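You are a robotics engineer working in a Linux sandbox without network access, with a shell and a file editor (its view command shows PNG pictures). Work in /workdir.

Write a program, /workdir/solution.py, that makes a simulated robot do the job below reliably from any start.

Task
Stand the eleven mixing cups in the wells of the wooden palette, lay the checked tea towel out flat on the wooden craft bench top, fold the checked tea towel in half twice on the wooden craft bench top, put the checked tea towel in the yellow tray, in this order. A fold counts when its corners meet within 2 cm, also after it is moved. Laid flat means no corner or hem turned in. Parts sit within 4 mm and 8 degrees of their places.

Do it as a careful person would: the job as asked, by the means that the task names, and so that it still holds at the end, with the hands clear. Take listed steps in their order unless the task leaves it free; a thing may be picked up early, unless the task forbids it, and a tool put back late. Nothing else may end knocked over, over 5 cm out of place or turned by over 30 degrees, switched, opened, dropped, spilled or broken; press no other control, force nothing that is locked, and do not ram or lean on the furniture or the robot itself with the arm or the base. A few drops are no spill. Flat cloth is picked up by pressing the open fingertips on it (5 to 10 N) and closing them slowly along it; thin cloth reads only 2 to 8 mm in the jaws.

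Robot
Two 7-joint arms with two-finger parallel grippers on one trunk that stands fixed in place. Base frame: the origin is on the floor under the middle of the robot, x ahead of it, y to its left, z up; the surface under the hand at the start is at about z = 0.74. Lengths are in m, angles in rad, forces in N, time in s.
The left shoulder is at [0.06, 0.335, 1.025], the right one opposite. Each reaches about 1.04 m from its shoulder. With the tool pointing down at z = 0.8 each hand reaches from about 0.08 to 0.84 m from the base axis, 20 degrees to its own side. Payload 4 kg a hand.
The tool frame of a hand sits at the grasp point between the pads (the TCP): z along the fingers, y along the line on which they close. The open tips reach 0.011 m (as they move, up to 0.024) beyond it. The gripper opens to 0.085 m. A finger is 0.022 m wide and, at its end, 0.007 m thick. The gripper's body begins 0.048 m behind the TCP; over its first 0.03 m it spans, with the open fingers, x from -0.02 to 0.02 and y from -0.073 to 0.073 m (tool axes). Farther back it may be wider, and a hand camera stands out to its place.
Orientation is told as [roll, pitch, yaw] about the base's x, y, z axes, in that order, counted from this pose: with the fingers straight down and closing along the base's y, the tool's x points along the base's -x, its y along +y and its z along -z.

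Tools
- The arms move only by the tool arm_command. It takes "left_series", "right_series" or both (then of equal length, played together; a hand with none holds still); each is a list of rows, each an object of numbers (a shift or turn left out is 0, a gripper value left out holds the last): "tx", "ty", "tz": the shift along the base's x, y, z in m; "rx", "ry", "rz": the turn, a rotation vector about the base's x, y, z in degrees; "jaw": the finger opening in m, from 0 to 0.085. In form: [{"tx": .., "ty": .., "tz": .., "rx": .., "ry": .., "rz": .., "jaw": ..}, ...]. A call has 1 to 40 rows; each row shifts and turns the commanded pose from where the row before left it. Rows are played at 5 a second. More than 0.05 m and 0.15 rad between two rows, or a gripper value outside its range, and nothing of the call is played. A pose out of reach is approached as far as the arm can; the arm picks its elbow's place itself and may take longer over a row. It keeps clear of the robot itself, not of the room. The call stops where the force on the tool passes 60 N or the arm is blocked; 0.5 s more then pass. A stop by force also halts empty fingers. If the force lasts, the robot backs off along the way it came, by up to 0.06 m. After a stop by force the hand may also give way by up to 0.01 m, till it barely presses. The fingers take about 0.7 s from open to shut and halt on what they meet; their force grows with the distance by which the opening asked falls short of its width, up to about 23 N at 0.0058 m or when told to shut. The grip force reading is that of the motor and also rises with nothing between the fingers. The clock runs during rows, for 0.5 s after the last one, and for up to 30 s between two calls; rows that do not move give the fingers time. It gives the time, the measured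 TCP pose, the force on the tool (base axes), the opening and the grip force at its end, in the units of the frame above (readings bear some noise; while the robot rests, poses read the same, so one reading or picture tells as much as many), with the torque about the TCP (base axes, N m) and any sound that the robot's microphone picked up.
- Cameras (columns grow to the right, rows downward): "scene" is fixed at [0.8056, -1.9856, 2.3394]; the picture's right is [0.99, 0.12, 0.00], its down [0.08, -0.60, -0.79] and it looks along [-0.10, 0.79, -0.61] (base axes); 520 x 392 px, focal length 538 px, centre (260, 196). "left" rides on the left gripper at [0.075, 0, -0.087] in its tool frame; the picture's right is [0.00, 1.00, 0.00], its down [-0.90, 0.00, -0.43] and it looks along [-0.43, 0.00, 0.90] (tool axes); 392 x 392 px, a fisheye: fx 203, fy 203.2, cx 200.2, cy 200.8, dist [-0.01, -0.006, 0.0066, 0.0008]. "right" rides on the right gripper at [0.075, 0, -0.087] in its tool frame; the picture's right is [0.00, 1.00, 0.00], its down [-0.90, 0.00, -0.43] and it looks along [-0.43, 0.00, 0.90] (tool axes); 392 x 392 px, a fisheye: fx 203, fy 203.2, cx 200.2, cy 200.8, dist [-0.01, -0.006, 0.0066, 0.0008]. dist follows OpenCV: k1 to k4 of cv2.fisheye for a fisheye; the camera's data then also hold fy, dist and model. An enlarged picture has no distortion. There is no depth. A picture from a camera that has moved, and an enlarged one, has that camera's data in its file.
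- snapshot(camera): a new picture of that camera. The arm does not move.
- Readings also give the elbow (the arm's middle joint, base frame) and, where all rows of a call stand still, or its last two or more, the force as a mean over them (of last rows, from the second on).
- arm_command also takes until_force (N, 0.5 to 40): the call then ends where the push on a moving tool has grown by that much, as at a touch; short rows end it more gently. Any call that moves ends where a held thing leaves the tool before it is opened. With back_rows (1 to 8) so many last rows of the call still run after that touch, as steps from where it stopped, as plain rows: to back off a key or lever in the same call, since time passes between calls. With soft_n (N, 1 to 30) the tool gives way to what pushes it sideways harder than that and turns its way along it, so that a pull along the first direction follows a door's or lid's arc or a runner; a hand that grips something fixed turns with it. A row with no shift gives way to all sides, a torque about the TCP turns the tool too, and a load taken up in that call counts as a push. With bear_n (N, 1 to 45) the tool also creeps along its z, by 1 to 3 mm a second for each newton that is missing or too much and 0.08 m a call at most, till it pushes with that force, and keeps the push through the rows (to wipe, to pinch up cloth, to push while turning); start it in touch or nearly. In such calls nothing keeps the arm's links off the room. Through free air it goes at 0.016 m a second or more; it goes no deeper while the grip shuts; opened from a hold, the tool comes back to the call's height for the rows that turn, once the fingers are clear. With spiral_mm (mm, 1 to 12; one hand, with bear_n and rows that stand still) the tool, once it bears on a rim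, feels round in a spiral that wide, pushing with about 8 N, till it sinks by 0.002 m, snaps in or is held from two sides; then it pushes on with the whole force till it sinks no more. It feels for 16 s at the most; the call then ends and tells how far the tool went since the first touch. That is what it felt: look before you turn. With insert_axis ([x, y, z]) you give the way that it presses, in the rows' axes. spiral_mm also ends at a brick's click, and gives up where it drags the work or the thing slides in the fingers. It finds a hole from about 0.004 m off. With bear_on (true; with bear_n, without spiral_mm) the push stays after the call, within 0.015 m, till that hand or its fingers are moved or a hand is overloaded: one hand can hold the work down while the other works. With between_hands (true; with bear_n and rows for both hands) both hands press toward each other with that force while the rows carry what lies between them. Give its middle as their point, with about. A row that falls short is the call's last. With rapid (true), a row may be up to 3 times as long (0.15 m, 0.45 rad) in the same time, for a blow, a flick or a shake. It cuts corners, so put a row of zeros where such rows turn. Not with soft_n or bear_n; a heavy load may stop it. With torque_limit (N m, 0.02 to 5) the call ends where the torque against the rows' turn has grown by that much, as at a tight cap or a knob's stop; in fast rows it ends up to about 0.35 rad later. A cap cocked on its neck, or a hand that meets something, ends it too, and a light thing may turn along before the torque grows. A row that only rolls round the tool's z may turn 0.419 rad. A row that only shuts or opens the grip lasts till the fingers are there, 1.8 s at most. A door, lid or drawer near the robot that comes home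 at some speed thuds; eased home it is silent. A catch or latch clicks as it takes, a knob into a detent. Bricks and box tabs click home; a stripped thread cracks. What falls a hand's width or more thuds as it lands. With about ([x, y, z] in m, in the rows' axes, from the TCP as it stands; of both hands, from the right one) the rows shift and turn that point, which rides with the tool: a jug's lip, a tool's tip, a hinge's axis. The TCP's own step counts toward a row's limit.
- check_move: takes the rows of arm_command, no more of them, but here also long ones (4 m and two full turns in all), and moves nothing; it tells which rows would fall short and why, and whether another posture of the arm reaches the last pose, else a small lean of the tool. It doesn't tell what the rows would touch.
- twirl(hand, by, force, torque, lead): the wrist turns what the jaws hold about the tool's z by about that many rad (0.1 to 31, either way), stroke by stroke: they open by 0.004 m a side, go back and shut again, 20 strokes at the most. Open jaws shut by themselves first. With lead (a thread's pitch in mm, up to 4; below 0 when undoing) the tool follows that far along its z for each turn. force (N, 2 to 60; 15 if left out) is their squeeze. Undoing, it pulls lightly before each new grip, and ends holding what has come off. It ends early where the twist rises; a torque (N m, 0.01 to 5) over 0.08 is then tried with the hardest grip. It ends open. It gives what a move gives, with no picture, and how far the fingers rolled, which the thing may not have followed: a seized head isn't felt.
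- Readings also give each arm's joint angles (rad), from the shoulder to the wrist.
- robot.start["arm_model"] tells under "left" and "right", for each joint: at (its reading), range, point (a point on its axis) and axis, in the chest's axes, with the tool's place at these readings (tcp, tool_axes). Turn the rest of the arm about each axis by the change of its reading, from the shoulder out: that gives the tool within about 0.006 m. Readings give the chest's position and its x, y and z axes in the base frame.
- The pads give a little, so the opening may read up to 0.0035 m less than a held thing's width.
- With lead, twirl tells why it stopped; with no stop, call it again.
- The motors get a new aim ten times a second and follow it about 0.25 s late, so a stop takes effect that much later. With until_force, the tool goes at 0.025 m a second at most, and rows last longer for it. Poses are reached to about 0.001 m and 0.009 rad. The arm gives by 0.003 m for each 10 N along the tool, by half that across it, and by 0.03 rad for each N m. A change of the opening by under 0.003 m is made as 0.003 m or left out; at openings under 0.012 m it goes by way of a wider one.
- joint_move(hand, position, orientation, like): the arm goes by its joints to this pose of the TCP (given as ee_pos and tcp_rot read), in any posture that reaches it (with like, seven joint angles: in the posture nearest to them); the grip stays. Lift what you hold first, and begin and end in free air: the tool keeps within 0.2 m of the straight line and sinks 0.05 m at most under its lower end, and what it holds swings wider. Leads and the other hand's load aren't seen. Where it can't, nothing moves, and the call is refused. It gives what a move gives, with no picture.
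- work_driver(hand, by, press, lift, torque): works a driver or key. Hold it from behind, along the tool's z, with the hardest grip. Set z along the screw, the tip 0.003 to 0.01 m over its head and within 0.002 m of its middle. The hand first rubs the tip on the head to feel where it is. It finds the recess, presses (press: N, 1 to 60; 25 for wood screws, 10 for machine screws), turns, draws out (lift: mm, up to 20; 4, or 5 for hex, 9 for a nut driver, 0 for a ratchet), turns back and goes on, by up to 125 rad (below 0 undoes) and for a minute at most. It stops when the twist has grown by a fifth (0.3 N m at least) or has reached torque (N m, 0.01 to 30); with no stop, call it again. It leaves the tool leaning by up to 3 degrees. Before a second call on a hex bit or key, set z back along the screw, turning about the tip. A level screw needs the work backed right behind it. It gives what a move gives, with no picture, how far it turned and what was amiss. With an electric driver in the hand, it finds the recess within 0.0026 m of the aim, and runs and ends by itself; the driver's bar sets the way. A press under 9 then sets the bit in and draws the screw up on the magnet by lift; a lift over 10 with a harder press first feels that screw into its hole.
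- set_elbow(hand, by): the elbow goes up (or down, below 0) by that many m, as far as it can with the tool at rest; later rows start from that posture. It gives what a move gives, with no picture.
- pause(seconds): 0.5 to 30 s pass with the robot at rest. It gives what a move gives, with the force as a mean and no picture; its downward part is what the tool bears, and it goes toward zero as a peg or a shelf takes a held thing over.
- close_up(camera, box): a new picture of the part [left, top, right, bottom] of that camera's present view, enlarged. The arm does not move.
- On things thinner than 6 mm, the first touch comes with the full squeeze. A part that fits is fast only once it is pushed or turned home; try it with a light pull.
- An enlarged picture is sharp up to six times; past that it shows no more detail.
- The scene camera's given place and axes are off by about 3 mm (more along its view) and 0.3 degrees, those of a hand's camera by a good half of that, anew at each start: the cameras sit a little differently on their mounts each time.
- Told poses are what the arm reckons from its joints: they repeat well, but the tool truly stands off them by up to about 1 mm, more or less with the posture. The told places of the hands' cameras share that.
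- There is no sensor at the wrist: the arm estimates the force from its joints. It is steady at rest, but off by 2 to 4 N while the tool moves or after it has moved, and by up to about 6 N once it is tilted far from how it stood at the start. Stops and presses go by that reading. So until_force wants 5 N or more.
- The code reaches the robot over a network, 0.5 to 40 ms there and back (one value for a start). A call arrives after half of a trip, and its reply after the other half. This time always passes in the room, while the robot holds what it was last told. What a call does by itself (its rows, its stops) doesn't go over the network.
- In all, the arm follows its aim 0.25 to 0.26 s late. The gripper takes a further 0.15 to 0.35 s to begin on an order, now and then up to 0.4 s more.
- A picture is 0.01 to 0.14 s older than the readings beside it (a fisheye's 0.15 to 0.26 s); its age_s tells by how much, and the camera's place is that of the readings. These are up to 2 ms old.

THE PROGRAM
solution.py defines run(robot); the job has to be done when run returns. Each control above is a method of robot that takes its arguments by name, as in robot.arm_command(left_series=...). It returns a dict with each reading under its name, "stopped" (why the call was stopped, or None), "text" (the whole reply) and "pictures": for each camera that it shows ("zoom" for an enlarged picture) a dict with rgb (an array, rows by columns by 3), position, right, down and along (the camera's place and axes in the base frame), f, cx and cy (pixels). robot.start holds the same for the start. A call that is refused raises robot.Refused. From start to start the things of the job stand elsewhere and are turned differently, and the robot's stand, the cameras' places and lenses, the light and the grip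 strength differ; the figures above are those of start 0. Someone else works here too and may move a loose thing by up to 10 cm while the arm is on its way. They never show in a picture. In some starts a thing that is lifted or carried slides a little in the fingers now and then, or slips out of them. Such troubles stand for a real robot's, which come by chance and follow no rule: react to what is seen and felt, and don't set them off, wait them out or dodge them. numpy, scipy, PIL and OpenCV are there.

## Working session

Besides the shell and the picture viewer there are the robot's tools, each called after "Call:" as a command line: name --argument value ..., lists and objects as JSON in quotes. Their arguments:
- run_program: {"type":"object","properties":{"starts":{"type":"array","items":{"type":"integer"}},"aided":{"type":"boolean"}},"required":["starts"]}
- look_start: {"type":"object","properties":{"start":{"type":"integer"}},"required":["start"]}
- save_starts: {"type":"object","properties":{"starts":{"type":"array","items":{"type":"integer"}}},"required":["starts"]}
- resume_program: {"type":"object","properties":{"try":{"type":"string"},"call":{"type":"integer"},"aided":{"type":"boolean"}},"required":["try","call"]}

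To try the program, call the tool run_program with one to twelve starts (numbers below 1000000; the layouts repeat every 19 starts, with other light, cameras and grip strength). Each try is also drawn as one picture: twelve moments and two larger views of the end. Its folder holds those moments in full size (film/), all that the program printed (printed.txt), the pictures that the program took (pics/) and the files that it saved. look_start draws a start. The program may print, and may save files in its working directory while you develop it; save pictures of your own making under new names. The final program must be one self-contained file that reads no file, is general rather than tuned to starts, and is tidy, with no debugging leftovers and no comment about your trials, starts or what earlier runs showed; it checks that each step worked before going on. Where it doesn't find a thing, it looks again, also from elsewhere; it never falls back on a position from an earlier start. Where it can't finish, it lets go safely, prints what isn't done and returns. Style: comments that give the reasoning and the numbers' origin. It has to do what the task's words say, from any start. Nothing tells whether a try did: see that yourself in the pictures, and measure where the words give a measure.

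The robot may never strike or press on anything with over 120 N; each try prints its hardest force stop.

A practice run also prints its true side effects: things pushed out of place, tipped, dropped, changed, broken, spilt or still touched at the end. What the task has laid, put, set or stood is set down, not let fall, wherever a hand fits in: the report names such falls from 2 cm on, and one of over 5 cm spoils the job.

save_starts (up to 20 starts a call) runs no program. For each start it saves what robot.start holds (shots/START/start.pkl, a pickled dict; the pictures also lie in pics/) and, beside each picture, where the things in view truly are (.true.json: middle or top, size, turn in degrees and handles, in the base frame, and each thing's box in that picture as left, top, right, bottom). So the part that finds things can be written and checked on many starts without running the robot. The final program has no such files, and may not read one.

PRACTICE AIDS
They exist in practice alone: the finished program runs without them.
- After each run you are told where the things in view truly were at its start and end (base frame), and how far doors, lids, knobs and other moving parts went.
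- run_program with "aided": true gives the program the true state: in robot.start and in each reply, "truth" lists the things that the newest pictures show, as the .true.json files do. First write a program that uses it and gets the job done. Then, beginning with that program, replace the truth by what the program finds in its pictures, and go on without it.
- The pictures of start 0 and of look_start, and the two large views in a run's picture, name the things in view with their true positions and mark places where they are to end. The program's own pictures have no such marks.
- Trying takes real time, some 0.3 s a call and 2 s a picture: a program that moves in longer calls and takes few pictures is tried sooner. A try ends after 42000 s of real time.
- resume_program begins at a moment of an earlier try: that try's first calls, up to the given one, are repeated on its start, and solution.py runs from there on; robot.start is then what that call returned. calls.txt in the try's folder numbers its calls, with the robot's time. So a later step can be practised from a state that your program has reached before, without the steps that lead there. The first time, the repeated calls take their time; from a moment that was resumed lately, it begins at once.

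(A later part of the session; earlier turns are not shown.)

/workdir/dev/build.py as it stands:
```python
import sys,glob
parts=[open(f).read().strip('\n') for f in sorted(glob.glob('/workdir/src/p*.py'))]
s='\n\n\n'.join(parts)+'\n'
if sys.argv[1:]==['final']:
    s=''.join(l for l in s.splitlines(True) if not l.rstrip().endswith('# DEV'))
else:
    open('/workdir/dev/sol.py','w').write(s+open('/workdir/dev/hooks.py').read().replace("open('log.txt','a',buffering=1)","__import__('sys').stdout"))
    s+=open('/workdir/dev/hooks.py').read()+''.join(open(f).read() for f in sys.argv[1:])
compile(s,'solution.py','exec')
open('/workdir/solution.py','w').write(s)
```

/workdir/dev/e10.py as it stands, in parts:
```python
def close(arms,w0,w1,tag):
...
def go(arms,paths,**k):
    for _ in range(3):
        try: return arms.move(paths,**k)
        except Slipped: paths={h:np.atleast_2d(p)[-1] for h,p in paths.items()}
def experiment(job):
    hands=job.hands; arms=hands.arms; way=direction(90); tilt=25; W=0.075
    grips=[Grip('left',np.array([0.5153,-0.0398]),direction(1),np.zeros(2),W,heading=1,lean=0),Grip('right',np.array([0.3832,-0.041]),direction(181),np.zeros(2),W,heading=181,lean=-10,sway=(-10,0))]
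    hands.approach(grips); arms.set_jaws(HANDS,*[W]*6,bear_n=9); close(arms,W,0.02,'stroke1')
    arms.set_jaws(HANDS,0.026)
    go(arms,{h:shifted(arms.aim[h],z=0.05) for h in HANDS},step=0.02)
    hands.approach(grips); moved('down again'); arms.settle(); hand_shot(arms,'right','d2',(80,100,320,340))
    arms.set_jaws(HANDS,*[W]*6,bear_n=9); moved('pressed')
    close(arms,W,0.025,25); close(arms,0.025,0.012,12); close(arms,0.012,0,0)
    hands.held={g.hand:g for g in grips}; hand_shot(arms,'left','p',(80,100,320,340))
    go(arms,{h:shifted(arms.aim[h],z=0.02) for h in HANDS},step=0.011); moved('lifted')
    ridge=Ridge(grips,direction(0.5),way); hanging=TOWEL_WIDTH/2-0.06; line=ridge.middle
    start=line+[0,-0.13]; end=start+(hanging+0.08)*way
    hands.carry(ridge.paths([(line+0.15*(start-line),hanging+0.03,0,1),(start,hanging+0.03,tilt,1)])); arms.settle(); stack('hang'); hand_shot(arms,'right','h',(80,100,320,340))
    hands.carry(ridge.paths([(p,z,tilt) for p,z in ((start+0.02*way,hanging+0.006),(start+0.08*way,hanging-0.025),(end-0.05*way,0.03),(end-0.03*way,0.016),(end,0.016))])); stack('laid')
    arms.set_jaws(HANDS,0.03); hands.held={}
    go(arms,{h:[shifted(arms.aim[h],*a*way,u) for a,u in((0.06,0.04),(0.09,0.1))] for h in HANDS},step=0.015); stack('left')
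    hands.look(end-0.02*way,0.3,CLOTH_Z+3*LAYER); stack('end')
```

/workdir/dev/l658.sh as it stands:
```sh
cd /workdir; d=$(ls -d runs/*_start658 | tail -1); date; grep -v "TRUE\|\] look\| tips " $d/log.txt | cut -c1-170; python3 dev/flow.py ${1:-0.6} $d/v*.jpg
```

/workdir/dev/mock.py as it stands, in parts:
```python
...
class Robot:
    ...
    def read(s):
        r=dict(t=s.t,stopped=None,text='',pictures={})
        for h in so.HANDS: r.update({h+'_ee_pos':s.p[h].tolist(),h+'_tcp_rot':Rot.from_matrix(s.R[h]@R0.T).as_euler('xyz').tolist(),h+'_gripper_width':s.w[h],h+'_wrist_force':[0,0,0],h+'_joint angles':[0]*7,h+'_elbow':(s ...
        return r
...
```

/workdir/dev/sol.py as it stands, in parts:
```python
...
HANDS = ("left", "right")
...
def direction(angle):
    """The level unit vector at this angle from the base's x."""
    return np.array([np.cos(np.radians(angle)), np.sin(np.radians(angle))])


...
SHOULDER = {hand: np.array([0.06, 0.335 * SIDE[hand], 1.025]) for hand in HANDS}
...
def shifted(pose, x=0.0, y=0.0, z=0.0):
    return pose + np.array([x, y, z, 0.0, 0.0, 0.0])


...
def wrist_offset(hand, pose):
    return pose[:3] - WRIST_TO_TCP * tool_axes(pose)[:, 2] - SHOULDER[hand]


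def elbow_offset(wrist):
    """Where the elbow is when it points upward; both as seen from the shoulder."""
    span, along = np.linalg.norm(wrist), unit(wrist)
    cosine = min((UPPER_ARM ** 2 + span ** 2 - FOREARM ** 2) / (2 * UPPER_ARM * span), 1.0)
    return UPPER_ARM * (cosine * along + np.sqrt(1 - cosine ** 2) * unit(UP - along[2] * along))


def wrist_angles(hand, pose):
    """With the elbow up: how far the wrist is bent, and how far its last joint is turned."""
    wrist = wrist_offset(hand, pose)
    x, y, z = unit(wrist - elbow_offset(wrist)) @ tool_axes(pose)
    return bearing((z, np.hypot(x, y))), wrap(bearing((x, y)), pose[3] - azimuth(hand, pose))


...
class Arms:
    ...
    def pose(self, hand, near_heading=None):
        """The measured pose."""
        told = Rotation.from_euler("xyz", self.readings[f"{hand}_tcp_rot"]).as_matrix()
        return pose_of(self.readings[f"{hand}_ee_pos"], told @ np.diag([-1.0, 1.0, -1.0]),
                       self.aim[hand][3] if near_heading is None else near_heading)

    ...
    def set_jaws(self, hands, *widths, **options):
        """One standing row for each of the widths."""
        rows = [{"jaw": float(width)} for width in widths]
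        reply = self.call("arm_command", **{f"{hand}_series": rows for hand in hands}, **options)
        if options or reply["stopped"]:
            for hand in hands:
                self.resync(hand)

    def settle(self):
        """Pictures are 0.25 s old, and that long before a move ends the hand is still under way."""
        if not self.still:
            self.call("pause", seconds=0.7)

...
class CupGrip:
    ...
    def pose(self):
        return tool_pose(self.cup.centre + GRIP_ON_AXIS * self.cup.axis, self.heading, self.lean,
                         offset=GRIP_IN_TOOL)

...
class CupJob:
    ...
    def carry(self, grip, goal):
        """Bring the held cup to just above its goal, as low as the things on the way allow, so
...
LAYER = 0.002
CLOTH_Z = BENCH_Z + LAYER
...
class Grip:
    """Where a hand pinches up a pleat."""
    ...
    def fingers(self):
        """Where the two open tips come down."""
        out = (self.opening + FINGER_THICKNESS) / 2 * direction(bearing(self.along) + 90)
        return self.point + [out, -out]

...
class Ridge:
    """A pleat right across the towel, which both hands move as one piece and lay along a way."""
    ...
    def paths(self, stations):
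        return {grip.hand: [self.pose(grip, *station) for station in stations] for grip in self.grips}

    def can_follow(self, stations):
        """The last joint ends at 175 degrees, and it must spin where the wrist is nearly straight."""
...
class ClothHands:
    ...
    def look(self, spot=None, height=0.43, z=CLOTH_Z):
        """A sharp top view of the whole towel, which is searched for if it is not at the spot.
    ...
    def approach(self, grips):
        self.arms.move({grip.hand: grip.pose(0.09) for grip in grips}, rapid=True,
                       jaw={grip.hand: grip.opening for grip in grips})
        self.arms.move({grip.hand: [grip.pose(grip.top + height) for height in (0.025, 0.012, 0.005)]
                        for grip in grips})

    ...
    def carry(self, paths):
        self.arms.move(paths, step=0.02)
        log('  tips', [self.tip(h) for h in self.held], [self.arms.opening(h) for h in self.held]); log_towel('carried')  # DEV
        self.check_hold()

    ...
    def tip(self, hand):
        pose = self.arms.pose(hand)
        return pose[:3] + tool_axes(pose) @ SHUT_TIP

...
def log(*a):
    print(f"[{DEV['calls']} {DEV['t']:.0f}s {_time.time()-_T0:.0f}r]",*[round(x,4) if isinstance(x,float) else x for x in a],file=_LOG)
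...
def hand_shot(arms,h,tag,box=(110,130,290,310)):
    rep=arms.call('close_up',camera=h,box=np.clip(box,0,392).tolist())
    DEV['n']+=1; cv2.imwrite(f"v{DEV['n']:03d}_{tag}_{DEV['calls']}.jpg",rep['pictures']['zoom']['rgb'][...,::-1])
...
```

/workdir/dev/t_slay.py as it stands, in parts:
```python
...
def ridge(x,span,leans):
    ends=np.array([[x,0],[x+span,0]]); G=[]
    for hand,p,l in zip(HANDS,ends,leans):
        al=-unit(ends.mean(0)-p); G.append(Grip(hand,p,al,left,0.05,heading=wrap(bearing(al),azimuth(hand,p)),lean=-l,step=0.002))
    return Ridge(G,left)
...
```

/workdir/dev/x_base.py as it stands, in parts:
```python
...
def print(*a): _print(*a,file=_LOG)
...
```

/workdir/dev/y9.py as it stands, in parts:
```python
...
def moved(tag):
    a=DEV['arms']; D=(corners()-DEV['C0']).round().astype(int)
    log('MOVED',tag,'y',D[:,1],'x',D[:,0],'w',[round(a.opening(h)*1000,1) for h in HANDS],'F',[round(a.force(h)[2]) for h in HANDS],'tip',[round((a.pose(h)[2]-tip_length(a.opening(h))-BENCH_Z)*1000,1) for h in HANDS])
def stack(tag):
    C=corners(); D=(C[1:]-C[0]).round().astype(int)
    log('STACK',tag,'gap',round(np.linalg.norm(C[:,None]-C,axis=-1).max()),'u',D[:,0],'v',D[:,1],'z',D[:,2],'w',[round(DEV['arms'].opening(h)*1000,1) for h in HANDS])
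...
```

```bash
cd /workdir && cp dev/e10.py dev/e11.py && python3 - <<'E'
s=open('dev/e11.py').read()
s=s.replace("close(arms,0.012,0,0)","close(arms,0.012,0.008,8)")
s=s.replace("    hands.carry(ridge.paths([(line+0.15*(start-line),hanging+0.03,0,1),(start,hanging+0.03,tilt,1)]));","    go(arms,ridge.paths([(line+0.15*(start-line),hanging+0.03,0,1)]),step=0.02); stack('up'); go(arms,ridge.paths([(start,hanging+0.03,tilt,1)]),step=0.02);")
open('dev/e11.py','w').write(s)
E
sed -n 1,243p src/p1_arms.py | sed -n 95,243p; python3 dev/build.py dev/y9.py dev/e11.py
```

```text
def drawn_in(hand, pose):
    """The nearest pose that the elbow's range allows: the straight way between two poses in
    reach may leave it."""
    wrist = wrist_offset(hand, pose)
    return shifted(pose, *(unit(wrist) * np.clip(np.linalg.norm(wrist), *WRIST_SPANS) - wrist))


def reaching_pose(hand, point, heading, offset):
    """A pose in free air, leaning away from the shoulder no more than the reach demands."""
    for lean in sorted(range(-40, 65, 5), key=abs):
        pose = tool_pose(point, heading, lean, azimuth(hand, point), offset)
        if in_reach(hand, pose):
            return pose
    raise Trouble(f"the {hand} hand cannot reach {np.round(point, 2)}")


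class Arms:
    """Absolute moves on top of arm_command's relative rows."""

    def __init__(self, robot):
        self.robot = robot
        self.readings = robot.start
        self.aim = {}      # the commanded pose, which the robot does not tell
        self.samples = {}  # how many readings that estimate rests on
        self.still = True
        if "t" not in self.readings: self.readings = robot.pause(seconds=0.5)  # DEV
        for hand in HANDS:
            self.resync(hand, 0.0)

    def call(self, control, **arguments):
        try:
            reply = getattr(self.robot, control)(**arguments)
        except self.robot.Refused as refusal:
            raise Trouble(f"{control} was refused: {refusal}") from refusal
        if "t" in reply:
            self.readings, self.still = reply, control == "pause"
        dev_call(control, arguments, reply)  # DEV
        return reply

    @property
    def time(self):
        return self.readings["t"]

    def opening(self, hand):
        return self.readings[f"{hand}_gripper_width"]

    def force(self, hand):
        return np.array(self.readings[f"{hand}_wrist_force"])

    def pose(self, hand, near_heading=None):
        """The measured pose."""
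        told = Rotation.from_euler("xyz", self.readings[f"{hand}_tcp_rot"]).as_matrix()
        return pose_of(self.readings[f"{hand}_ee_pos"], told @ np.diag([-1.0, 1.0, -1.0]),
                       self.aim[hand][3] if near_heading is None else near_heading)

    def resync(self, hand, near_heading=None):
        self.aim[hand] = self.pose(hand, near_heading)
        self.samples[hand] = 0

    def rows(self, paths, shift, turn):
        """Rows through the hands' waypoints, in step, and the pose that each row aims at."""
        aims = {hand: [self.aim[hand]] for hand in paths}
        for waypoints in zip(*(np.atleast_2d(path) for path in paths.values())):
            legs = [goal - aims[hand][-1] for hand, goal in zip(paths, waypoints)]
            need = max(max(np.linalg.norm(leg[:3]) / shift,
                           (abs(leg[3]) + np.linalg.norm(leg[4:])) / turn) for leg in legs)
            for hand, goal in zip(paths, waypoints):
                poses = np.linspace(aims[hand][-1], goal, int(need) + 2)[1:]
                aims[hand].extend(drawn_in(hand, pose) for pose in poses)
        rows = {hand: [] for hand in paths}
        for hand, poses in aims.items():
            for a, b in zip(poses, poses[1:]):
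                swing = Rotation.from_matrix(tool_axes(b) @ tool_axes(a).T)
                values = [*(b - a)[:3], *swing.as_rotvec(degrees=True)]
                rows[hand].append(dict(zip(ROW_KEYS, map(float, values))))
        return rows, aims

    def can_move(self, paths):
        rows, _ = self.rows(paths, 0.3, 45.0)
        reply = self.call("check_move", **{f"{hand}_series": rows[hand] for hand in paths})
        return not any("would fall short" in key for key in reply)

    def move(self, paths, jaw=(), step=ROW_SHIFT, rapid=False, **options):
        """Take each hand through its waypoints. Returns False if until_force ended the
        move, and raises Trouble if anything else kept a hand from arriving."""
        # Rapid rows turn no faster than others, since that would swing the elbow out.
        rows, aims = self.rows(paths, 2.5 * step if rapid else step, ROW_TURN)
        if rapid:
            options["rapid"] = True
            for hand in paths:
                self.raise_elbow(hand)
        for hand in paths:
            widths = jaw.get(hand, ()) if isinstance(jaw, dict) else jaw
            for row, width in zip(rows[hand], np.atleast_1d(widths)):
                row["jaw"] = float(width)
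        for first in range(0, len(next(iter(rows.values()))), CALL_ROWS):
            part = {f"{hand}_series": rows[hand][first:first + CALL_ROWS] for hand in paths}
            reply = self.call("arm_command", **part, **options)
            why = reply["stopped"] or next((f"{key}: {reply[key]}" for key in reply
                                            if "out of reach" in key), None)
            if why:
                for hand in paths:
                    passed = np.array(aims[hand][first:first + CALL_ROWS + 1])[:, 3]
                    self.resync(hand, (passed.min() + passed.max()) / 2)
                if "as much as was asked" in why:
                    return False
                raise (Slipped if "left the tool" in why else Trouble)(why)
        for hand in paths:
            if "bear_n" in options:  # the tool has crept off the path
                self.samples[hand] = 0
            # Readings scatter by 1 mm about the commanded pose, so they are averaged.
            goal = aims[hand][-1]
            self.samples[hand] = min(self.samples[hand] + 1, 6)
            self.aim[hand] = goal + (self.pose(hand, goal[3]) - goal) / self.samples[hand]
        return True

    def raise_elbow(self, hand):
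        """The elbow drifts as the arm picks its own posture, and a wall may stand 0.2 m beside it."""
        upright = SHOULDER[hand] + elbow_offset(wrist_offset(hand, self.pose(hand)))
        if np.linalg.norm(self.readings[f"{hand}_elbow"] - upright) > 0.08:
            log('  elbow', hand, self.readings[f"{hand}_elbow"] - upright)  # DEV
            self.call("set_elbow", hand=hand, by=0.1)

    def shift(self, hands, x=0.0, y=0.0, z=0.0, **options):
        return self.move({hand: shifted(self.aim[hand], x, y, z) for hand in hands}, **options)

    def set_jaws(self, hands, *widths, **options):
        """One standing row for each of the widths."""
        rows = [{"jaw": float(width)} for width in widths]
        reply = self.call("arm_command", **{f"{hand}_series": rows for hand in hands}, **options)
        if options or reply["stopped"]:
            for hand in hands:
                self.resync(hand)

    def settle(self):
        """Pictures are 0.25 s old, and that long before a move ends the hand is still under way."""
        if not self.still:
            self.call("pause", seconds=0.7)

    def is_flipped(self, hand):
        """Whether the wrist has bent through straight, which turns its range round."""
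        return np.cos(self.readings[f"{hand}_joint angles"][4]) < -0.5

    def go_home(self, hand):
        """Into a known posture, elbow up and every rolling joint near the middle of its
        range: the arms may start with the wrist wound almost to either of its ends."""
        self.call("joint_move", hand=hand, position=[0.42, 0.335 * SIDE[hand], 1.08],
                  orientation=[0.0, 0.0, np.pi], like=[0.0, 0.2, 0.0, 1.6, 0.0, 1.3, 0.0])
        self.resync(hand, 0.0)
```

Call:
resume_program --try "036_start658" --call 400 --aided true

```text
start 658: the program ran to its end; ended at 571 s after 36 calls; force stops 0; side effects: towel tray was pushed out of place; picture: runs/057_start658/film.png
truly, at the start (base frame, m): mixing cup middle [0.349, -0.29, 0.764], turned -65.0 degrees; mixing cup middle [0.35, -0.347, 0.764], turned -13.0 degrees; mixing cup middle [0.32, -0.41, 0.758], turned -118.0 degrees; mixing cup middle [0.363, -0.491, 0.764], turned -48.0 degrees; mixing cup middle [0.424, -0.314, 0.764], turned -90.0 degrees; mixing cup middle [0.424, -0.38, 0.764], turned -90.0 degrees; mixing cup middle [0.424, -0.446, 0.764], turned -90.0 degrees; mixing cup middle [0.523, -0.212, 0.756], turned 7.0 degrees; mixing cup middle [0.48, -0.347, 0.764], turned -90.0 degrees; mixing cup middle [0.48, -0.413, 0.764], turned -90.0 degrees; mixing cup middle [0.48, -0.479, 0.764], turned -90.0 degrees; checked tea towel middle [0.582, -0.093, 0.757], its own corners [[0.558, -0.131, 0.741], [0.527, 0.016, 0.747], [0.579, 0.001, 0.753], [0.689, -0.182, 0.741]], 28% lying open; wooden craft bench top top [0.695, -0.055, 0.74], turned -90.0 degrees; towel tray top [0.529, 0.285, 0.744], turned -61.0 degrees; cup board middle [0.51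, -0.38, 0.748], turned -90.0 degrees; wooden palette middle [0.6, -0.38, 0.758], turned -90.0 degrees
truly, at the end (base frame, m): mixing cup middle [0.553, -0.458, 0.769], turned -68.0 degrees; mixing cup middle [0.6, -0.328, 0.769], turned 16.0 degrees; mixing cup middle [0.553, -0.354, 0.769], turned 149.0 degrees; mixing cup middle [0.601, -0.381, 0.769], turned -48.0 degrees; mixing cup middle [0.648, -0.354, 0.769], turned -90.0 degrees; mixing cup middle [0.601, -0.432, 0.769], turned -90.0 degrees; mixing cup middle [0.648, -0.303, 0.769], turned -90.0 degrees; mixing cup middle [0.552, -0.407, 0.769], turned -108.0 degrees; mixing cup middle [0.648, -0.458, 0.769], turned -90.0 degrees; mixing cup middle [0.552, -0.303, 0.769], turned -98.0 degrees; mixing cup middle [0.649, -0.406, 0.769], turned -90.0 degrees; checked tea towel middle [0.451, -0.027, 0.744], its own corners [[0.361, -0.097, 0.744], [0.36, -0.092, 0.75], [0.357, -0.098, 0.742], [0.362, -0.113, 0.741]], 27% lying open; wooden craft bench top top [0.695, -0.055, 0.74], turned -90.0 degrees; towel tray top [0.527, 0.378, 0.744], turned -90.0 degrees; yellow tray middle [0.527, 0.378, 0.752], turned -90.0 degrees; cup board middle [0.51, -0.38, 0.748], turned -90.0 degrees
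```

```bash
cd /workdir && sh dev/l658.sh 0.75
```

```text
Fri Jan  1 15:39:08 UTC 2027
[6 531s 78r] MOVED stroke1 y [ 32  30 -25 -27] x [0 1 5 4] w [18.0, 18.0] F [9, 10] tip [2.1, 3.2]
[11 537s 115r] MOVED down again y [ 23  22 -20 -22] x [4 5 4 2] w [75.2, 75.2] F [-2, 0] tip [4.6, 6.1]
[14 541s 142r] MOVED pressed y [ 25  24 -20 -21] x [5 5 8 7] w [67.2, 76.0] F [12, 8] tip [1.8, 3.6]
[15 547s 192r] MOVED 25 y [ 51  49 -45 -46] x [5 5 7 6] w [24.0, 22.8] F [8, 9] tip [2.2, 3.7]
[17 550s 232r] MOVED 12 y [ 57  56 -48 -58] x [4 5 7 3] w [12.0, 11.6] F [10, 10] tip [2.3, 3.9]
[19 553s 264r] MOVED 8 y [ 58  57 -49 -59] x [4 4 8 4] w [6.4, 10.4] F [11, 10] tip [2.3, 4.0]
[22 554s 279r] MOVED lifted y [ 60  59 -47 -56] x [4 4 6 3] w [6.4, 8.8] F [0, -2] tip [14.8, 20.2]
[23 556s 302r] STACK up gap 35 u [1 3 5] v [19 27 30] z [ -6 -22 -18] w [6.4, 8.8]
[25 559s 338r] STACK hang gap 31 u [1 1 0] v [12 19 21] z [ -7 -24 -20] w [6.0, 8.8]
[27 562s 383r] STACK laid gap 21 u [ 2  1 -3] v [ -6 -19  -4] z [ -7 -10  -9] w [6.0, 8.8]
[29 566s 405r] STACK left gap 23 u [ 1  2 -3] v [ -5 -21  -6] z [-6 -9 -8] w [30.0, 30.0]
[36 571s 412r] STACK end gap 23 u [ 1  2 -3] v [ -5 -21  -6] z [-6 -9 -8] w [85.2, 85.2]
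(592, 1776, 3)
```

View /workdir/view/m.jpg

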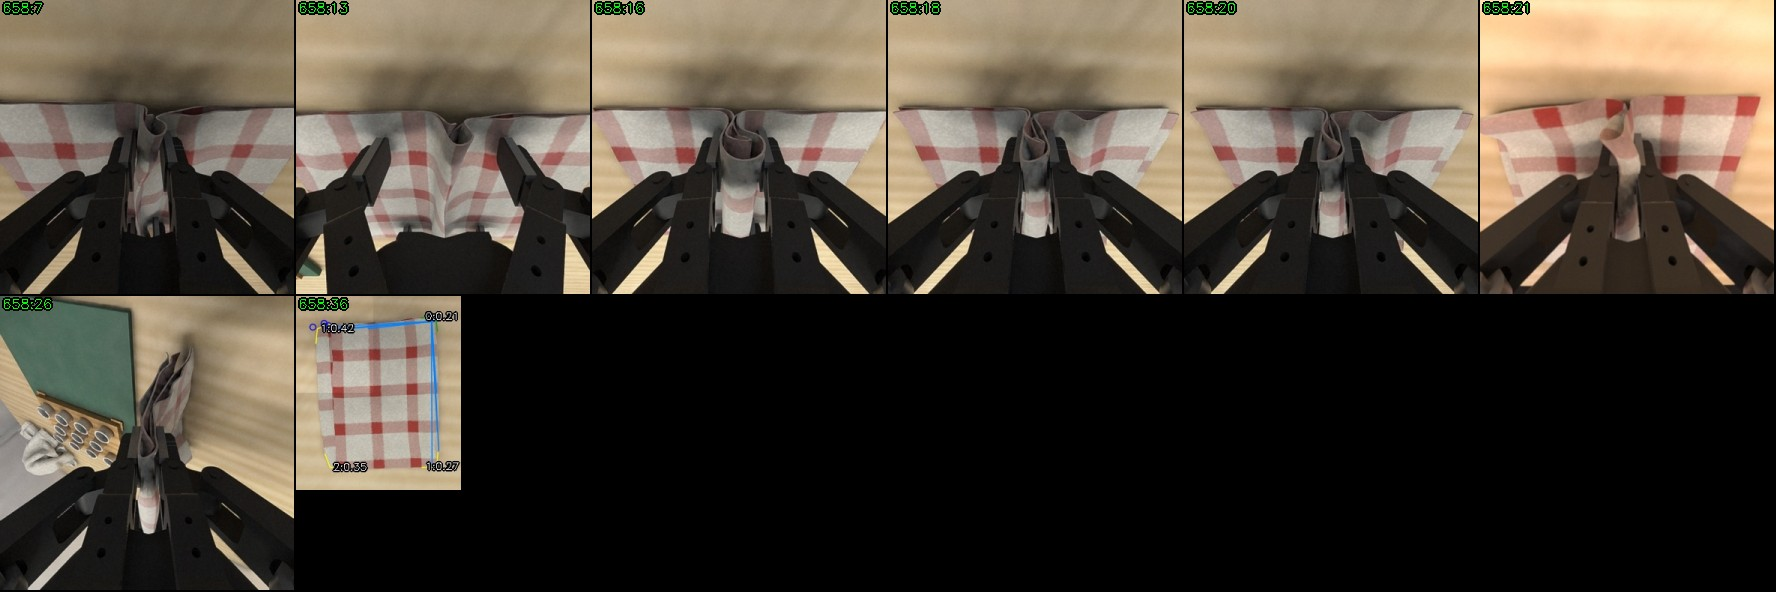

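```bash
cd /workdir
grep -v "TRUE\|\] look\| tips " runs/056_start658/log.txt | cut -c1-170
```

```text
[6 531s 78r] MOVED stroke1 y [ 32  31 -25 -27] x [0 1 6 5] w [19.2, 18.0] F [9, 10] tip [2.1, 3.3]
[11 537s 108r] MOVED down again y [ 26  25 -23 -25] x [1 2 4 3] w [74.8, 75.2] F [0, 2] tip [4.9, 5.9]
[14 540s 132r] MOVED pressed y [ 26  25 -22 -24] x [1 2 5 3] w [76.4, 76.4] F [9, 9] tip [1.8, 3.3]
[15 547s 205r] MOVED 25 y [ 54  54 -45 -47] x [ 0  0 10  8] w [22.8, 23.2] F [8, 9] tip [2.2, 3.4]
[17 550s 249r] MOVED 12 y [ 61  59 -52 -55] x [0 1 8 6] w [11.6, 12.0] F [9, 10] tip [2.2, 3.6]
[19 557s 349r] MOVED 0 y [ 61  60 -52 -61] x [0 0 8 4] w [8.4, 6.4] F [9, 9] tip [2.3, 3.7]
[22 559s 368r] MOVED lifted y [ 63  62 -60 -69] x [-2 -1 -1 -5] w [8.4, 4.4] F [-2, 0] tip [14.6, 19.2]
[24 563s 423r] STACK hang gap 31 u [-4  3 -4] v [12 17 19] z [ -6 -26 -13] w [4.8, 4.4]
[26 566s 467r] STACK laid gap 23 u [ 0  8 -2] v [ -2 -18   3] z [-7 -8 -8] w [4.8, 4.4]
[28 570s 495r] STACK left gap 22 u [ 0  9 -1] v [  0 -16   4] z [-7 -8 -8] w [30.0, 30.4]
[35 575s 504r] STACK end gap 22 u [ 0  9 -1] v [  0 -16   4] z [-7 -8 -8] w [84.8, 85.2]
```

```bash
cd /workdir && grep -n "^\[\(39[0-9]\|40[0-3]\) " runs/036_start658/log.txt | cut -c1-220 | tail -8; cat > dev/t_tilt.py <<'E'
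import sys; sys.path.insert(0,'dev')
from sol import *
way=direction(90)
for lean,sway in ((-10,-10),(0,-10),(0,-20),(-10,0)):
  grips=[Grip('left',np.array([0.5153,-0.0398]),direction(1),np.zeros(2),.075,heading=1,lean=0),Grip('right',np.array([0.3832,-0.041]),direction(181),np.zeros(2),.075,heading=181,lean=lean,sway=(sway,0))]
  r=Ridge(grips,direction(0.5),way)
  for tilt in (25,35,45,55,65):
    print(lean,sway,tilt,[r.can_follow([(np.array([0.449,y]),z,tilt)]) for y,z in ((-0.17,0.146),(-0.09,0.09),(0,0.016),(0.05,0.016))],
      [np.round(wrist_angles(g.hand,r.pose(g,np.array([0.449,0.03]),0.016,tilt))) for g in grips], np.round(SHOULDER['left']+elbow_offset(wrist_offset('left',r.pose(grips[0],np.array([0.449,0.03]),0.016,tilt))),2))
E
python3 dev/t_tilt.py; sed -n 1,94p src/p1_arms.py
```

```text
208:[390 510s 2865r]   tips [array([0.5328, 0.0671, 0.7574]), array([ 0.5328, -0.1468,  0.7577])] [0.002, 0.002]
209:[390 510s 2865r]   TRUE carried [[0.355, -0.188, 0.741], [0.355, -0.189, 0.746], [0.353, 0.106, 0.742], [0.355, 0.107, 0.741]] 0.5 0.772
210:[400 518s 2909r] look [([0.353, -0.189], 1, 0.06), ([0.352, 0.107], 0, 0.07), ([0.549, 0.108], 1, 0.1), ([0.549, -0.187], 2, 0.11)] hems [6.0, 6.0, 4.0, 4.0, 4.0, 6.0, 4.0, 6.0]
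211:[400 518s 2909r]   TRUE  [[0.355, -0.188, 0.741], [0.355, -0.189, 0.746], [0.353, 0.106, 0.742], [0.355, 0.107, 0.741]] 0.53 0.747
212:[400 518s 2909r] RESULT [2. 5.] share 0.511 body [2. 2.] box [4. 4.]
213:[400 518s 2909r] == fold 2 [[-68.0, -1.0], [64.0, 1.0]]
214:[401 518s 2912r]   ridge [('left', array([ 0.5153, -0.0398]), 1, 0), ('right', array([ 0.3832, -0.041 ]), 181, -10)]
-10 -10 25 [True, True, True, True] [array([ 34., -17.]), array([61., 96.])] [0.35 0.23 1.32]
-10 -10 35 [True, True, True, True] [array([ 38., -40.]), array([ 74., 100.])] [0.37 0.26 1.3 ]
-10 -10 45 [True, True, True, True] [array([ 46., -56.]), array([ 87., 105.])] [0.39 0.28 1.28]
-10 -10 55 [True, True, True, True] [array([ 56., -67.]), array([ 99., 110.])] [0.42 0.31 1.25]
-10 -10 65 [True, True, True, False] [array([ 66., -75.]), array([112., 117.])] [0.44 0.33 1.2 ]
0 -10 25 [True, True, True, True] [array([ 34., -17.]), array([ 66., 108.])] [0.35 0.23 1.32]
0 -10 35 [True, True, True, True] [array([ 38., -40.]), array([ 80., 109.])] [0.37 0.26 1.3 ]
0 -10 45 [True, True, True, True] [array([ 46., -56.]), array([ 94., 111.])] [0.39 0.28 1.28]
0 -10 55 [True, True, True, False] [array([ 56., -67.]), array([108., 115.])] [0.42 0.31 1.25]
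0 -10 65 [True, True, False, False] [array([ 66., -75.]), array([124., 124.])] [0.44 0.33 1.2 ]
0 -20 25 [True, True, True, True] [array([ 34., -17.]), array([61., 97.])] [0.35 0.23 1.32]
0 -20 35 [True, True, True, True] [array([ 38., -40.]), array([ 74., 101.])] [0.37 0.26 1.3 ]
0 -20 45 [True, True, True, True] [array([ 46., -56.]), array([ 87., 105.])] [0.39 0.28 1.28]
0 -20 55 [True, True, True, True] [array([ 56., -67.]), array([ 99., 110.])] [0.42 0.31 1.25]
0 -20 65 [True, True, True, False] [array([ 66., -75.]), array([112., 117.])] [0.44 0.33 1.2 ]
-10 0 25 [True, True, True, True] [array([ 34., -17.]), array([ 66., 108.])] [0.35 0.23 1.32]
-10 0 35 [True, True, True, True] [array([ 38., -40.]), array([ 80., 109.])] [0.37 0.26 1.3 ]
-10 0 45 [True, True, True, True] [array([ 46., -56.]), array([ 94., 111.])] [0.39 0.28 1.28]
-10 0 55 [True, True, True, False] [array([ 56., -67.]), array([108., 115.])] [0.42 0.31 1.25]
-10 0 65 [True, True, False, False] [array([ 66., -75.]), array([124., 123.])] [0.44 0.33 1.2 ]
# ----------------------------------------------------------------------------------------
# Arms
#
# A pose is [x, y, z, heading, lean about x, lean about y] of the TCP. With no lean the
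# fingers point down, the camera sits towards the heading and the jaws close across it.
# The heading is never wrapped, so a path cannot wind the wrist the wrong way round.
# ----------------------------------------------------------------------------------------

SHOULDER = {hand: np.array([0.06, 0.335 * SIDE[hand], 1.025]) for hand in HANDS}
UPPER_ARM, FOREARM, WRIST_TO_TCP = 0.421, 0.314, 0.310  # between the arm model's joints
WRIST_SPANS = 0.265, 0.722  # shoulder to wrist; the elbow's range allows 0.244 to 0.735
FINGER_WIDTH, FINGER_THICKNESS, JAW_MAX = 0.022, 0.007, 0.085
CAMERA_IN_TOOL = np.array([0.075, 0.0, -0.087])
ROW_KEYS = ("tx", "ty", "tz", "rx", "ry", "rz")
ROW_SHIFT, ROW_TURN, CALL_ROWS = 0.04, 8.3, 40  # inside arm_command's limits


def tip_length(opening):
    """How far the fingertips reach beyond the TCP: they swing on an arc, fitted to the
    data sheet's 0.024 m when shut and 0.011 m when open."""
    return 0.024 - 0.055 + np.sqrt(0.055 ** 2 - (opening / 2 - 0.007) ** 2)


SHUT_TIP = (0.0, 0.0, tip_length(0.0))


def tool_axes(pose):
    lean = Rotation.from_rotvec([pose[4], pose[5], 0.0], degrees=True)
    turn = Rotation.from_euler("z", pose[3], degrees=True)
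    return (lean * turn).as_matrix() @ np.diag([1.0, -1.0, -1.0])


def tool_pose(point, heading, lean=0.0, towards=None, offset=(0.0, 0.0, 0.0)):
    """The pose that puts `offset` (tool frame) at `point`, with the fingers swung by `lean`
    from straight down towards a bearing (by default the heading)."""
    x, y = lean * direction(heading if towards is None else towards)
    pose = np.array([0.0, 0.0, 0.0, heading, y, -x])
    pose[:3] = np.asarray(point, float) - tool_axes(pose) @ np.asarray(offset, float)
    return pose


def pose_of(position, axes, near_heading):
    """The pose that has these tool axes."""
    up = -axes[:, 2]
    lean = unit([-up[1], up[0], 0.0]) * np.arccos(np.clip(up[2], -1.0, 1.0))
    heading = bearing(Rotation.from_rotvec(-lean).apply(axes[:, 0]))
    return np.array([*position, wrap(heading, near_heading), *np.degrees(lean[:2])])


def shifted(pose, x=0.0, y=0.0, z=0.0):
    return pose + np.array([x, y, z, 0.0, 0.0, 0.0])


def azimuth(hand, point):
    """The heading at which the last joint is in the middle of its range."""
    return bearing(np.asarray(point)[:2] - SHOULDER[hand][:2])


def wrist_offset(hand, pose):
    return pose[:3] - WRIST_TO_TCP * tool_axes(pose)[:, 2] - SHOULDER[hand]


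def elbow_offset(wrist):
    """Where the elbow is when it points upward; both as seen from the shoulder."""
    span, along = np.linalg.norm(wrist), unit(wrist)
    cosine = min((UPPER_ARM ** 2 + span ** 2 - FOREARM ** 2) / (2 * UPPER_ARM * span), 1.0)
    return UPPER_ARM * (cosine * along + np.sqrt(1 - cosine ** 2) * unit(UP - along[2] * along))


def wrist_angles(hand, pose):
    """With the elbow up: how far the wrist is bent, and how far its last joint is turned."""
    wrist = wrist_offset(hand, pose)
    x, y, z = unit(wrist - elbow_offset(wrist)) @ tool_axes(pose)
    return bearing((z, np.hypot(x, y))), wrap(bearing((x, y)), pose[3] - azimuth(hand, pose))


def in_reach(hand, pose):
    """Whether elbow and wrist stay short of their ends; the wrist's is at 117 degrees."""
    span = np.linalg.norm(wrist_offset(hand, pose))
    return WRIST_SPANS[0] < span < WRIST_SPANS[1] and wrist_angles(hand, pose)[0] < 109


def clearance(poses):
    """The gap between the two arms, whose own guard lets the cameras touch. Each arm is a
    chain of balls of 0.045 m radius; the one for the camera reaches 0.095 m from the axis."""
    balls = []
    for hand, pose in poses.items():
        wrist = wrist_offset(hand, pose)
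        palm, camera = pose[:3] + [[0.0, 0.0, -0.05], [0.05, 0.0, -0.1]] @ tool_axes(pose).T
        joints = [palm, SHOULDER[hand] + wrist, SHOULDER[hand] + elbow_offset(wrist), SHOULDER[hand]]
        balls.append(np.vstack([camera, *(np.linspace(a, b, 12) for a, b in zip(joints, joints[1:]))]))
    return np.linalg.norm(balls[0][:, None] - balls[1], axis=-1).min() - 2 * 0.045
```

```bash
cd /workdir && python3 - <<'E'
s=open('dev/e11.py').read()
head=s[:s.index("def experiment")]
body='''def experiment(job):
    hands=job.hands; arms=hands.arms; way=direction(90); W=0.075
    grips=[Grip('left',np.array([0.5153,-0.0398]),direction(1),np.zeros(2),W,heading=1,lean=0),Grip('right',np.array([0.3832,-0.041]),direction(181),np.zeros(2),W,heading=181,lean=-10,sway=(-10,0))]
    hands.approach(grips); arms.set_jaws(HANDS,*[W]*6,bear_n=9); close(arms,W,0.035,'stroke1')
    arms.set_jaws(HANDS,0.04)
    go(arms,{h:shifted(arms.aim[h],z=0.05) for h in HANDS},step=0.02)
    hands.approach(grips); moved('down again')
    arms.set_jaws(HANDS,*[W]*6,bear_n=9); moved('pressed')
    close(arms,W,0.025,25); close(arms,0.025,0.008,8)
    log('pos',[hands.tip(h) for h in HANDS])
    hands.held={g.hand:g for g in grips}
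    go(arms,{h:shifted(arms.aim[h],z=0.02) for h in HANDS},step=0.011); moved('lifted')
    ridge=Ridge(grips,direction(0.5),way); H=0.10; line=ridge.middle
    go(arms,ridge.paths([(line,H+0.03,0,1)]),step=0.02); arms.settle(); stack('up')
    def P(y,z,t): return (line+[0,y],z,t)
    lays={'A tilt50':([P(-0.13,H+.03,50),P(-0.11,H+.006,50),P(-0.05,H-.025,50),P(0,0.03,50),P(0.02,0.016,50),P(0.05,0.016,50)],dict(step=0.02)),
      'B shallow':([P(-0.15,H+.03,25),P(-0.15,H+.006,25),P(0.06,0.016,25)],dict(step=0.02)),
      'C steep':([P(-0.1,H+.03,25),P(-0.09,H,25),P(-0.05,H-.02,25),P(0.0,0.016,25)],dict(step=0.02)),
      'D fast':([P(-0.15,H+.03,25),P(-0.05,H-.01,25),P(0.03,0.04,25)],dict(step=0.04,rapid=True))}
    for name,(st,k) in lays.items():
        go(arms,ridge.paths(st[:1]),step=0.025); arms.settle(); stack(name+' hang')
        go(arms,ridge.paths(st[1:]),**k)
        if k.get('rapid'): stack(name+' mid'); go(arms,ridge.paths([P(0.06,0.016,25)]),step=0.02)
        stack(name+' laid'); hand_shot(arms,'right',name[0],(80,100,320,340))
        if name[0]=='C':
            go(arms,ridge.paths([P(0.03,0.008,55)]),step=0.02); stack('C tilt55')
        if name[0]!='D': go(arms,ridge.paths([P(-0.03,H+.03,25)]),step=0.025)
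    arms.set_jaws(HANDS,0.03); hands.held={}
    go(arms,{h:[shifted(arms.aim[h],*a*way,u) for a,u in((0.06,0.04),(0.09,0.1))] for h in HANDS},step=0.015); stack('left')
    hands.look(line+[0,0.03],0.3,CLOTH_Z+3*LAYER); stack('end')
'''
open('dev/e12.py','w').write(head+body)
E
python3 dev/build.py dev/y9.py dev/e12.py
```

```text
(no output)
```

Call:
resume_program --try "036_start658" --call 400 --aided true

```text
start 658: the program ran to its end; ended at 598 s after 49 calls; force stops 0; side effects: towel tray was pushed out of place; picture: runs/058_start658/film.png
truly, at the start (base frame, m): mixing cup middle [0.349, -0.29, 0.764], turned -65.0 degrees; mixing cup middle [0.35, -0.347, 0.764], turned -13.0 degrees; mixing cup middle [0.32, -0.41, 0.758], turned -118.0 degrees; mixing cup middle [0.363, -0.491, 0.764], turned -48.0 degrees; mixing cup middle [0.424, -0.314, 0.764], turned -90.0 degrees; mixing cup middle [0.424, -0.38, 0.764], turned -90.0 degrees; mixing cup middle [0.424, -0.446, 0.764], turned -90.0 degrees; mixing cup middle [0.523, -0.212, 0.756], turned 7.0 degrees; mixing cup middle [0.48, -0.347, 0.764], turned -90.0 degrees; mixing cup middle [0.48, -0.413, 0.764], turned -90.0 degrees; mixing cup middle [0.48, -0.479, 0.764], turned -90.0 degrees; checked tea towel middle [0.582, -0.093, 0.757], its own corners [[0.558, -0.131, 0.741], [0.527, 0.016, 0.747], [0.579, 0.001, 0.753], [0.689, -0.182, 0.741]], 28% lying open; wooden craft bench top top [0.695, -0.055, 0.74], turned -90.0 degrees; towel tray top [0.529, 0.285, 0.744], turned -61.0 degrees; cup board middle [0.51, -0.38, 0.748], turned -90.0 degrees; wooden palette middle [0.6, -0.38, 0.758], turned -90.0 degrees
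truly, at the end (base frame, m): mixing cup middle [0.553, -0.458, 0.769], turned -68.0 degrees; mixing cup middle [0.6, -0.328, 0.769], turned 16.0 degrees; mixing cup middle [0.553, -0.354, 0.769], turned 149.0 degrees; mixing cup middle [0.601, -0.381, 0.769], turned -48.0 degrees; mixing cup middle [0.648, -0.354, 0.769], turned -90.0 degrees; mixing cup middle [0.601, -0.432, 0.769], turned -90.0 degrees; mixing cup middle [0.648, -0.303, 0.769], turned -90.0 degrees; mixing cup middle [0.552, -0.407, 0.769], turned -108.0 degrees; mixing cup middle [0.648, -0.458, 0.769], turned -90.0 degrees; mixing cup middle [0.552, -0.303, 0.769], turned -98.0 degrees; mixing cup middle [0.649, -0.406, 0.769], turned -90.0 degrees; checked tea towel middle [0.444, -0.014, 0.743], its own corners [[0.345, -0.067, 0.743], [0.346, -0.063, 0.751], [0.344, -0.079, 0.741], [0.351, -0.097, 0.741]], 28% lying open; wooden craft bench top top [0.695, -0.055, 0.74], turned -90.0 degrees; towel tray top [0.527, 0.378, 0.744], turned -90.0 degrees; yellow tray middle [0.527, 0.378, 0.752], turned -90.0 degrees; cup board middle [0.51, -0.38, 0.748], turned -90.0 degrees
```

```bash
cd /workdir && sh dev/l658.sh 1.0
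```

```text
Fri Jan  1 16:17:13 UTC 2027
[6 532s 109r] MOVED stroke1 y [ 25  23 -17 -17] x [0 2 5 4] w [34.0, 33.2] F [10, 10] tip [2.0, 2.8]
[11 537s 137r] MOVED down again y [ 22  20 -13 -13] x [-1  1  5  5] w [75.2, 74.8] F [-2, 0] tip [4.5, 6.3]
[12 539s 154r] MOVED pressed y [ 22  20 -12 -13] x [-1  1  6  6] w [74.0, 76.0] F [10, 9] tip [1.8, 3.5]
[13 545s 229r] MOVED 25 y [ 50  48 -33 -37] x [-1  0 10  9] w [23.6, 23.2] F [9, 11] tip [2.0, 3.8]
[15 549s 279r] MOVED 8 y [ 64  61 -36 -45] x [-3 -3 11  6] w [10.8, 5.6] F [9, 9] tip [2.2, 4.0]
[16 549s 280r] pos [array([ 0.5172, -0.0411,  0.7426]), array([ 0.3855, -0.0395,  0.7446])]
[17 550s 303r] MOVED lifted y [ 67  64 -35 -46] x [-8 -7  4 -2] w [7.2, 5.2] F [0, 0] tip [16.4, 18.7]
[19 553s 337r] STACK up gap 47 u [-13 -10 -18] v [22 30 39] z [ -2 -33 -18] w [7.2, 5.2]
[21 556s 378r] STACK A tilt50 hang gap 66 u [-4  1 -5] v [ 9 46 53] z [ -7 -48 -33] w [7.2, 4.8]
[22 560s 418r]   ELBOW y 0.455
[22 560s 418r] STACK A tilt50 laid gap 40 u [0 8 1] v [ -5 -38 -20] z [-7 -9 -9] w [7.2, 4.8]
[26 566s 484r] STACK B shallow hang gap 48 u [-4  0 -6] v [12 24 33] z [ -6 -42 -27] w [7.2, 4.8]
[27 570s 533r] STACK B shallow laid gap 37 u [-1  5 -2] v [ -4 -35 -17] z [ -8 -10 -10] w [7.2, 4.8]
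[31 575s 594r] STACK C steep hang gap 49 u [-4 -1 -7] v [11 26 35] z [ -6 -42 -27] w [7.2, 4.8]
[32 578s 632r] STACK C steep laid gap 36 u [-1  6 -1] v [ -4 -34 -17] z [ -9 -11 -11] w [7.2, 4.8]
[34 580s 654r]   ELBOW y 0.4871
[34 580s 654r] STACK C tilt55 gap 39 u [-1  6 -1] v [ -5 -37 -20] z [ -8 -10 -10] w [6.8, 4.8]
[37 585s 717r] STACK D fast hang gap 49 u [-4  0 -6] v [10 26 35] z [ -7 -42 -28] w [7.2, 4.8]
[38 587s 740r] STACK D fast mid gap 36 u [-2  5 -2] v [ -4 -34 -16] z [ -9 -11 -11] w [7.2, 4.8]
[39 589s 758r] STACK D fast laid gap 37 u [-1  4 -3] v [ -4 -35 -16] z [ -8 -10 -10] w [7.2, 4.8]
[42 593s 783r] STACK left gap 36 u [-1  5 -2] v [ -4 -34 -16] z [ -8 -10 -10] w [30.4, 30.0]
[49 598s 791r] STACK end gap 36 u [-1  5 -2] v [ -4 -34 -16] z [ -8 -10 -10] w [85.2, 85.2]
(788, 1576, 3)
```

View /workdir/view/m.jpg

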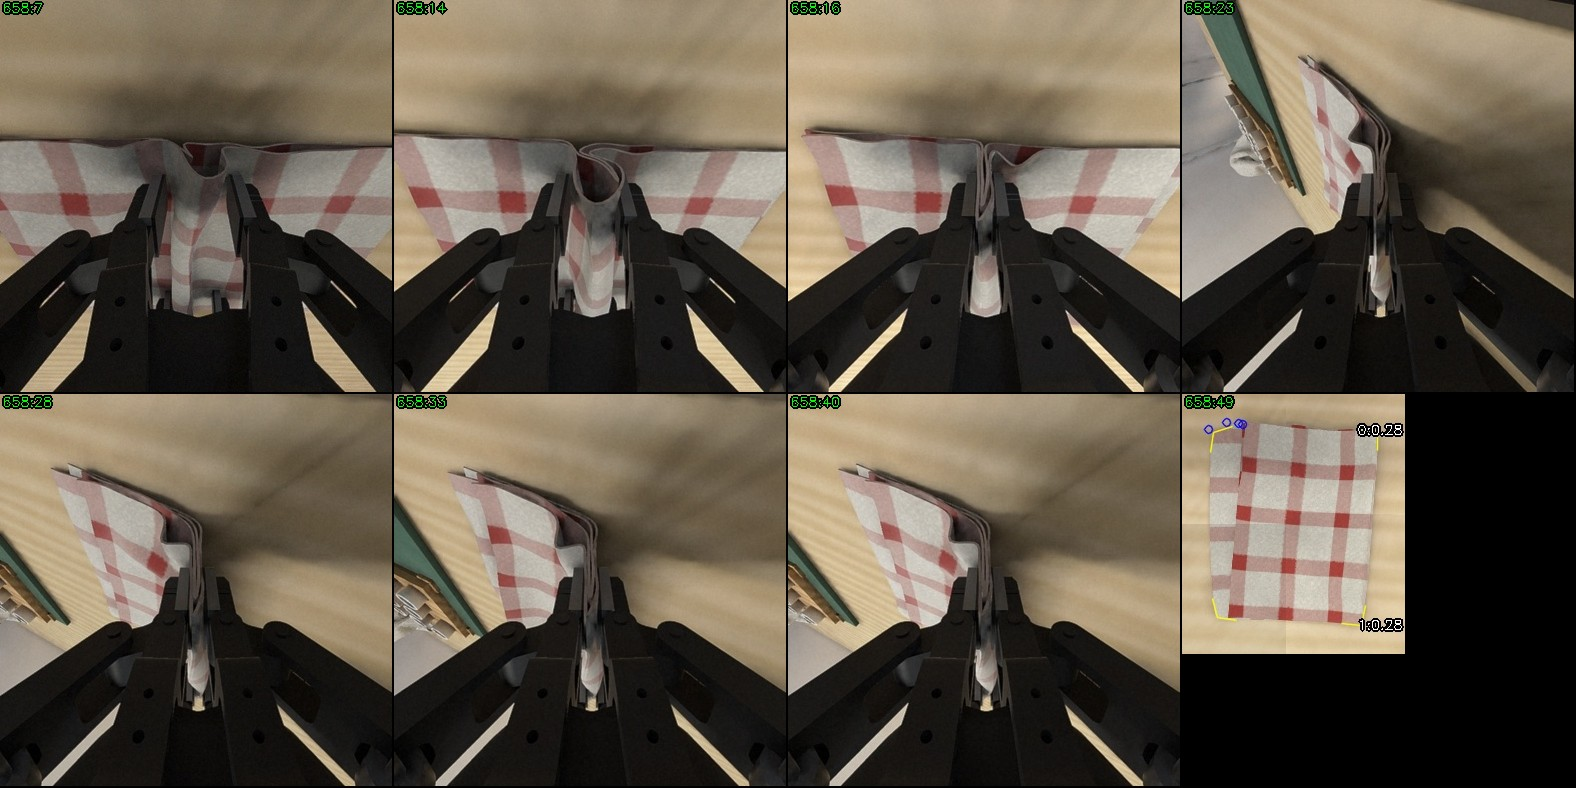

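```bash
cd /workdir
python3 - <<'E'
s=open('dev/e11.py').read()
head=s[:s.index("def experiment")]
body='''def reopen(hands,grips,w,W):
    arms=hands.arms
    go(arms,{h:shifted(arms.aim[h],z=0.008) for h in HANDS},step=0.01)
    go(arms,{g.hand:[shifted(arms.aim[g.hand],z=0.0005*k) for k in range(1,5)] for g in grips},jaw=W)
    go(arms,{g.hand:g.pose(0.006) for g in grips},step=0.006); moved('down again'); arms.settle(); hand_shot(arms,'right','open',(80,100,320,340))
    arms.set_jaws(HANDS,*[W]*5,bear_n=9)
def experiment(job):
    hands=job.hands; arms=hands.arms; way=direction(90); W=0.07; tilt=25
    grips=[Grip('left',np.array([0.5153,-0.0398]),direction(1),np.zeros(2),W,heading=1,lean=0),Grip('right',np.array([0.3832,-0.041]),direction(181),np.zeros(2),W,heading=181,lean=-10,sway=(-10,0))]
    hands.approach(grips); arms.set_jaws(HANDS,*[W]*6,bear_n=9); close(arms,W,0.024,'stroke1')
    reopen(hands,grips,0.024,W); close(arms,W,0.032,'stroke2')
    reopen(hands,grips,0.032,W); close(arms,W,0.032,'stroke3')
    go(arms,{h:shifted(arms.aim[h],z=0.011) for h in HANDS},step=0.01); moved('unloaded')
    for w in (0.02,0.008):
        arms.set_jaws(HANDS,w); moved(w); hand_shot(arms,'right',str(w),(80,100,320,340))
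    hands.held={g.hand:g for g in grips}; hand_shot(arms,'left','far',(80,100,320,340))
    ridge=Ridge(grips,direction(0.5),way); H=0.09; line=ridge.middle
    go(arms,ridge.paths([(line,H+0.03,0,1)]),step=0.02); arms.settle(); stack('up')
    def P(y,z,t): return (line+[0,y],z,t)
    go(arms,ridge.paths([P(-0.12,H+.02,25),P(-0.1,H,25),P(-0.05,H-.025,25),P(0.0,0.016,25),P(0.02,0.016,25)]),step=0.02); stack('laid')
    arms.set_jaws(HANDS,0.035); hands.held={}
    go(arms,{h:[shifted(arms.aim[h],*a*way,u) for a,u in((0.07,0.04),(0.11,0.1))] for h in HANDS},step=0.015); stack('left')
    hands.look(line+[0,0.02],0.3,CLOTH_Z+3*LAYER); stack('end')
'''
open('dev/e13.py','w').write(head+body)
E
python3 dev/build.py dev/y9.py dev/e13.py
```

```text
(no output)
```

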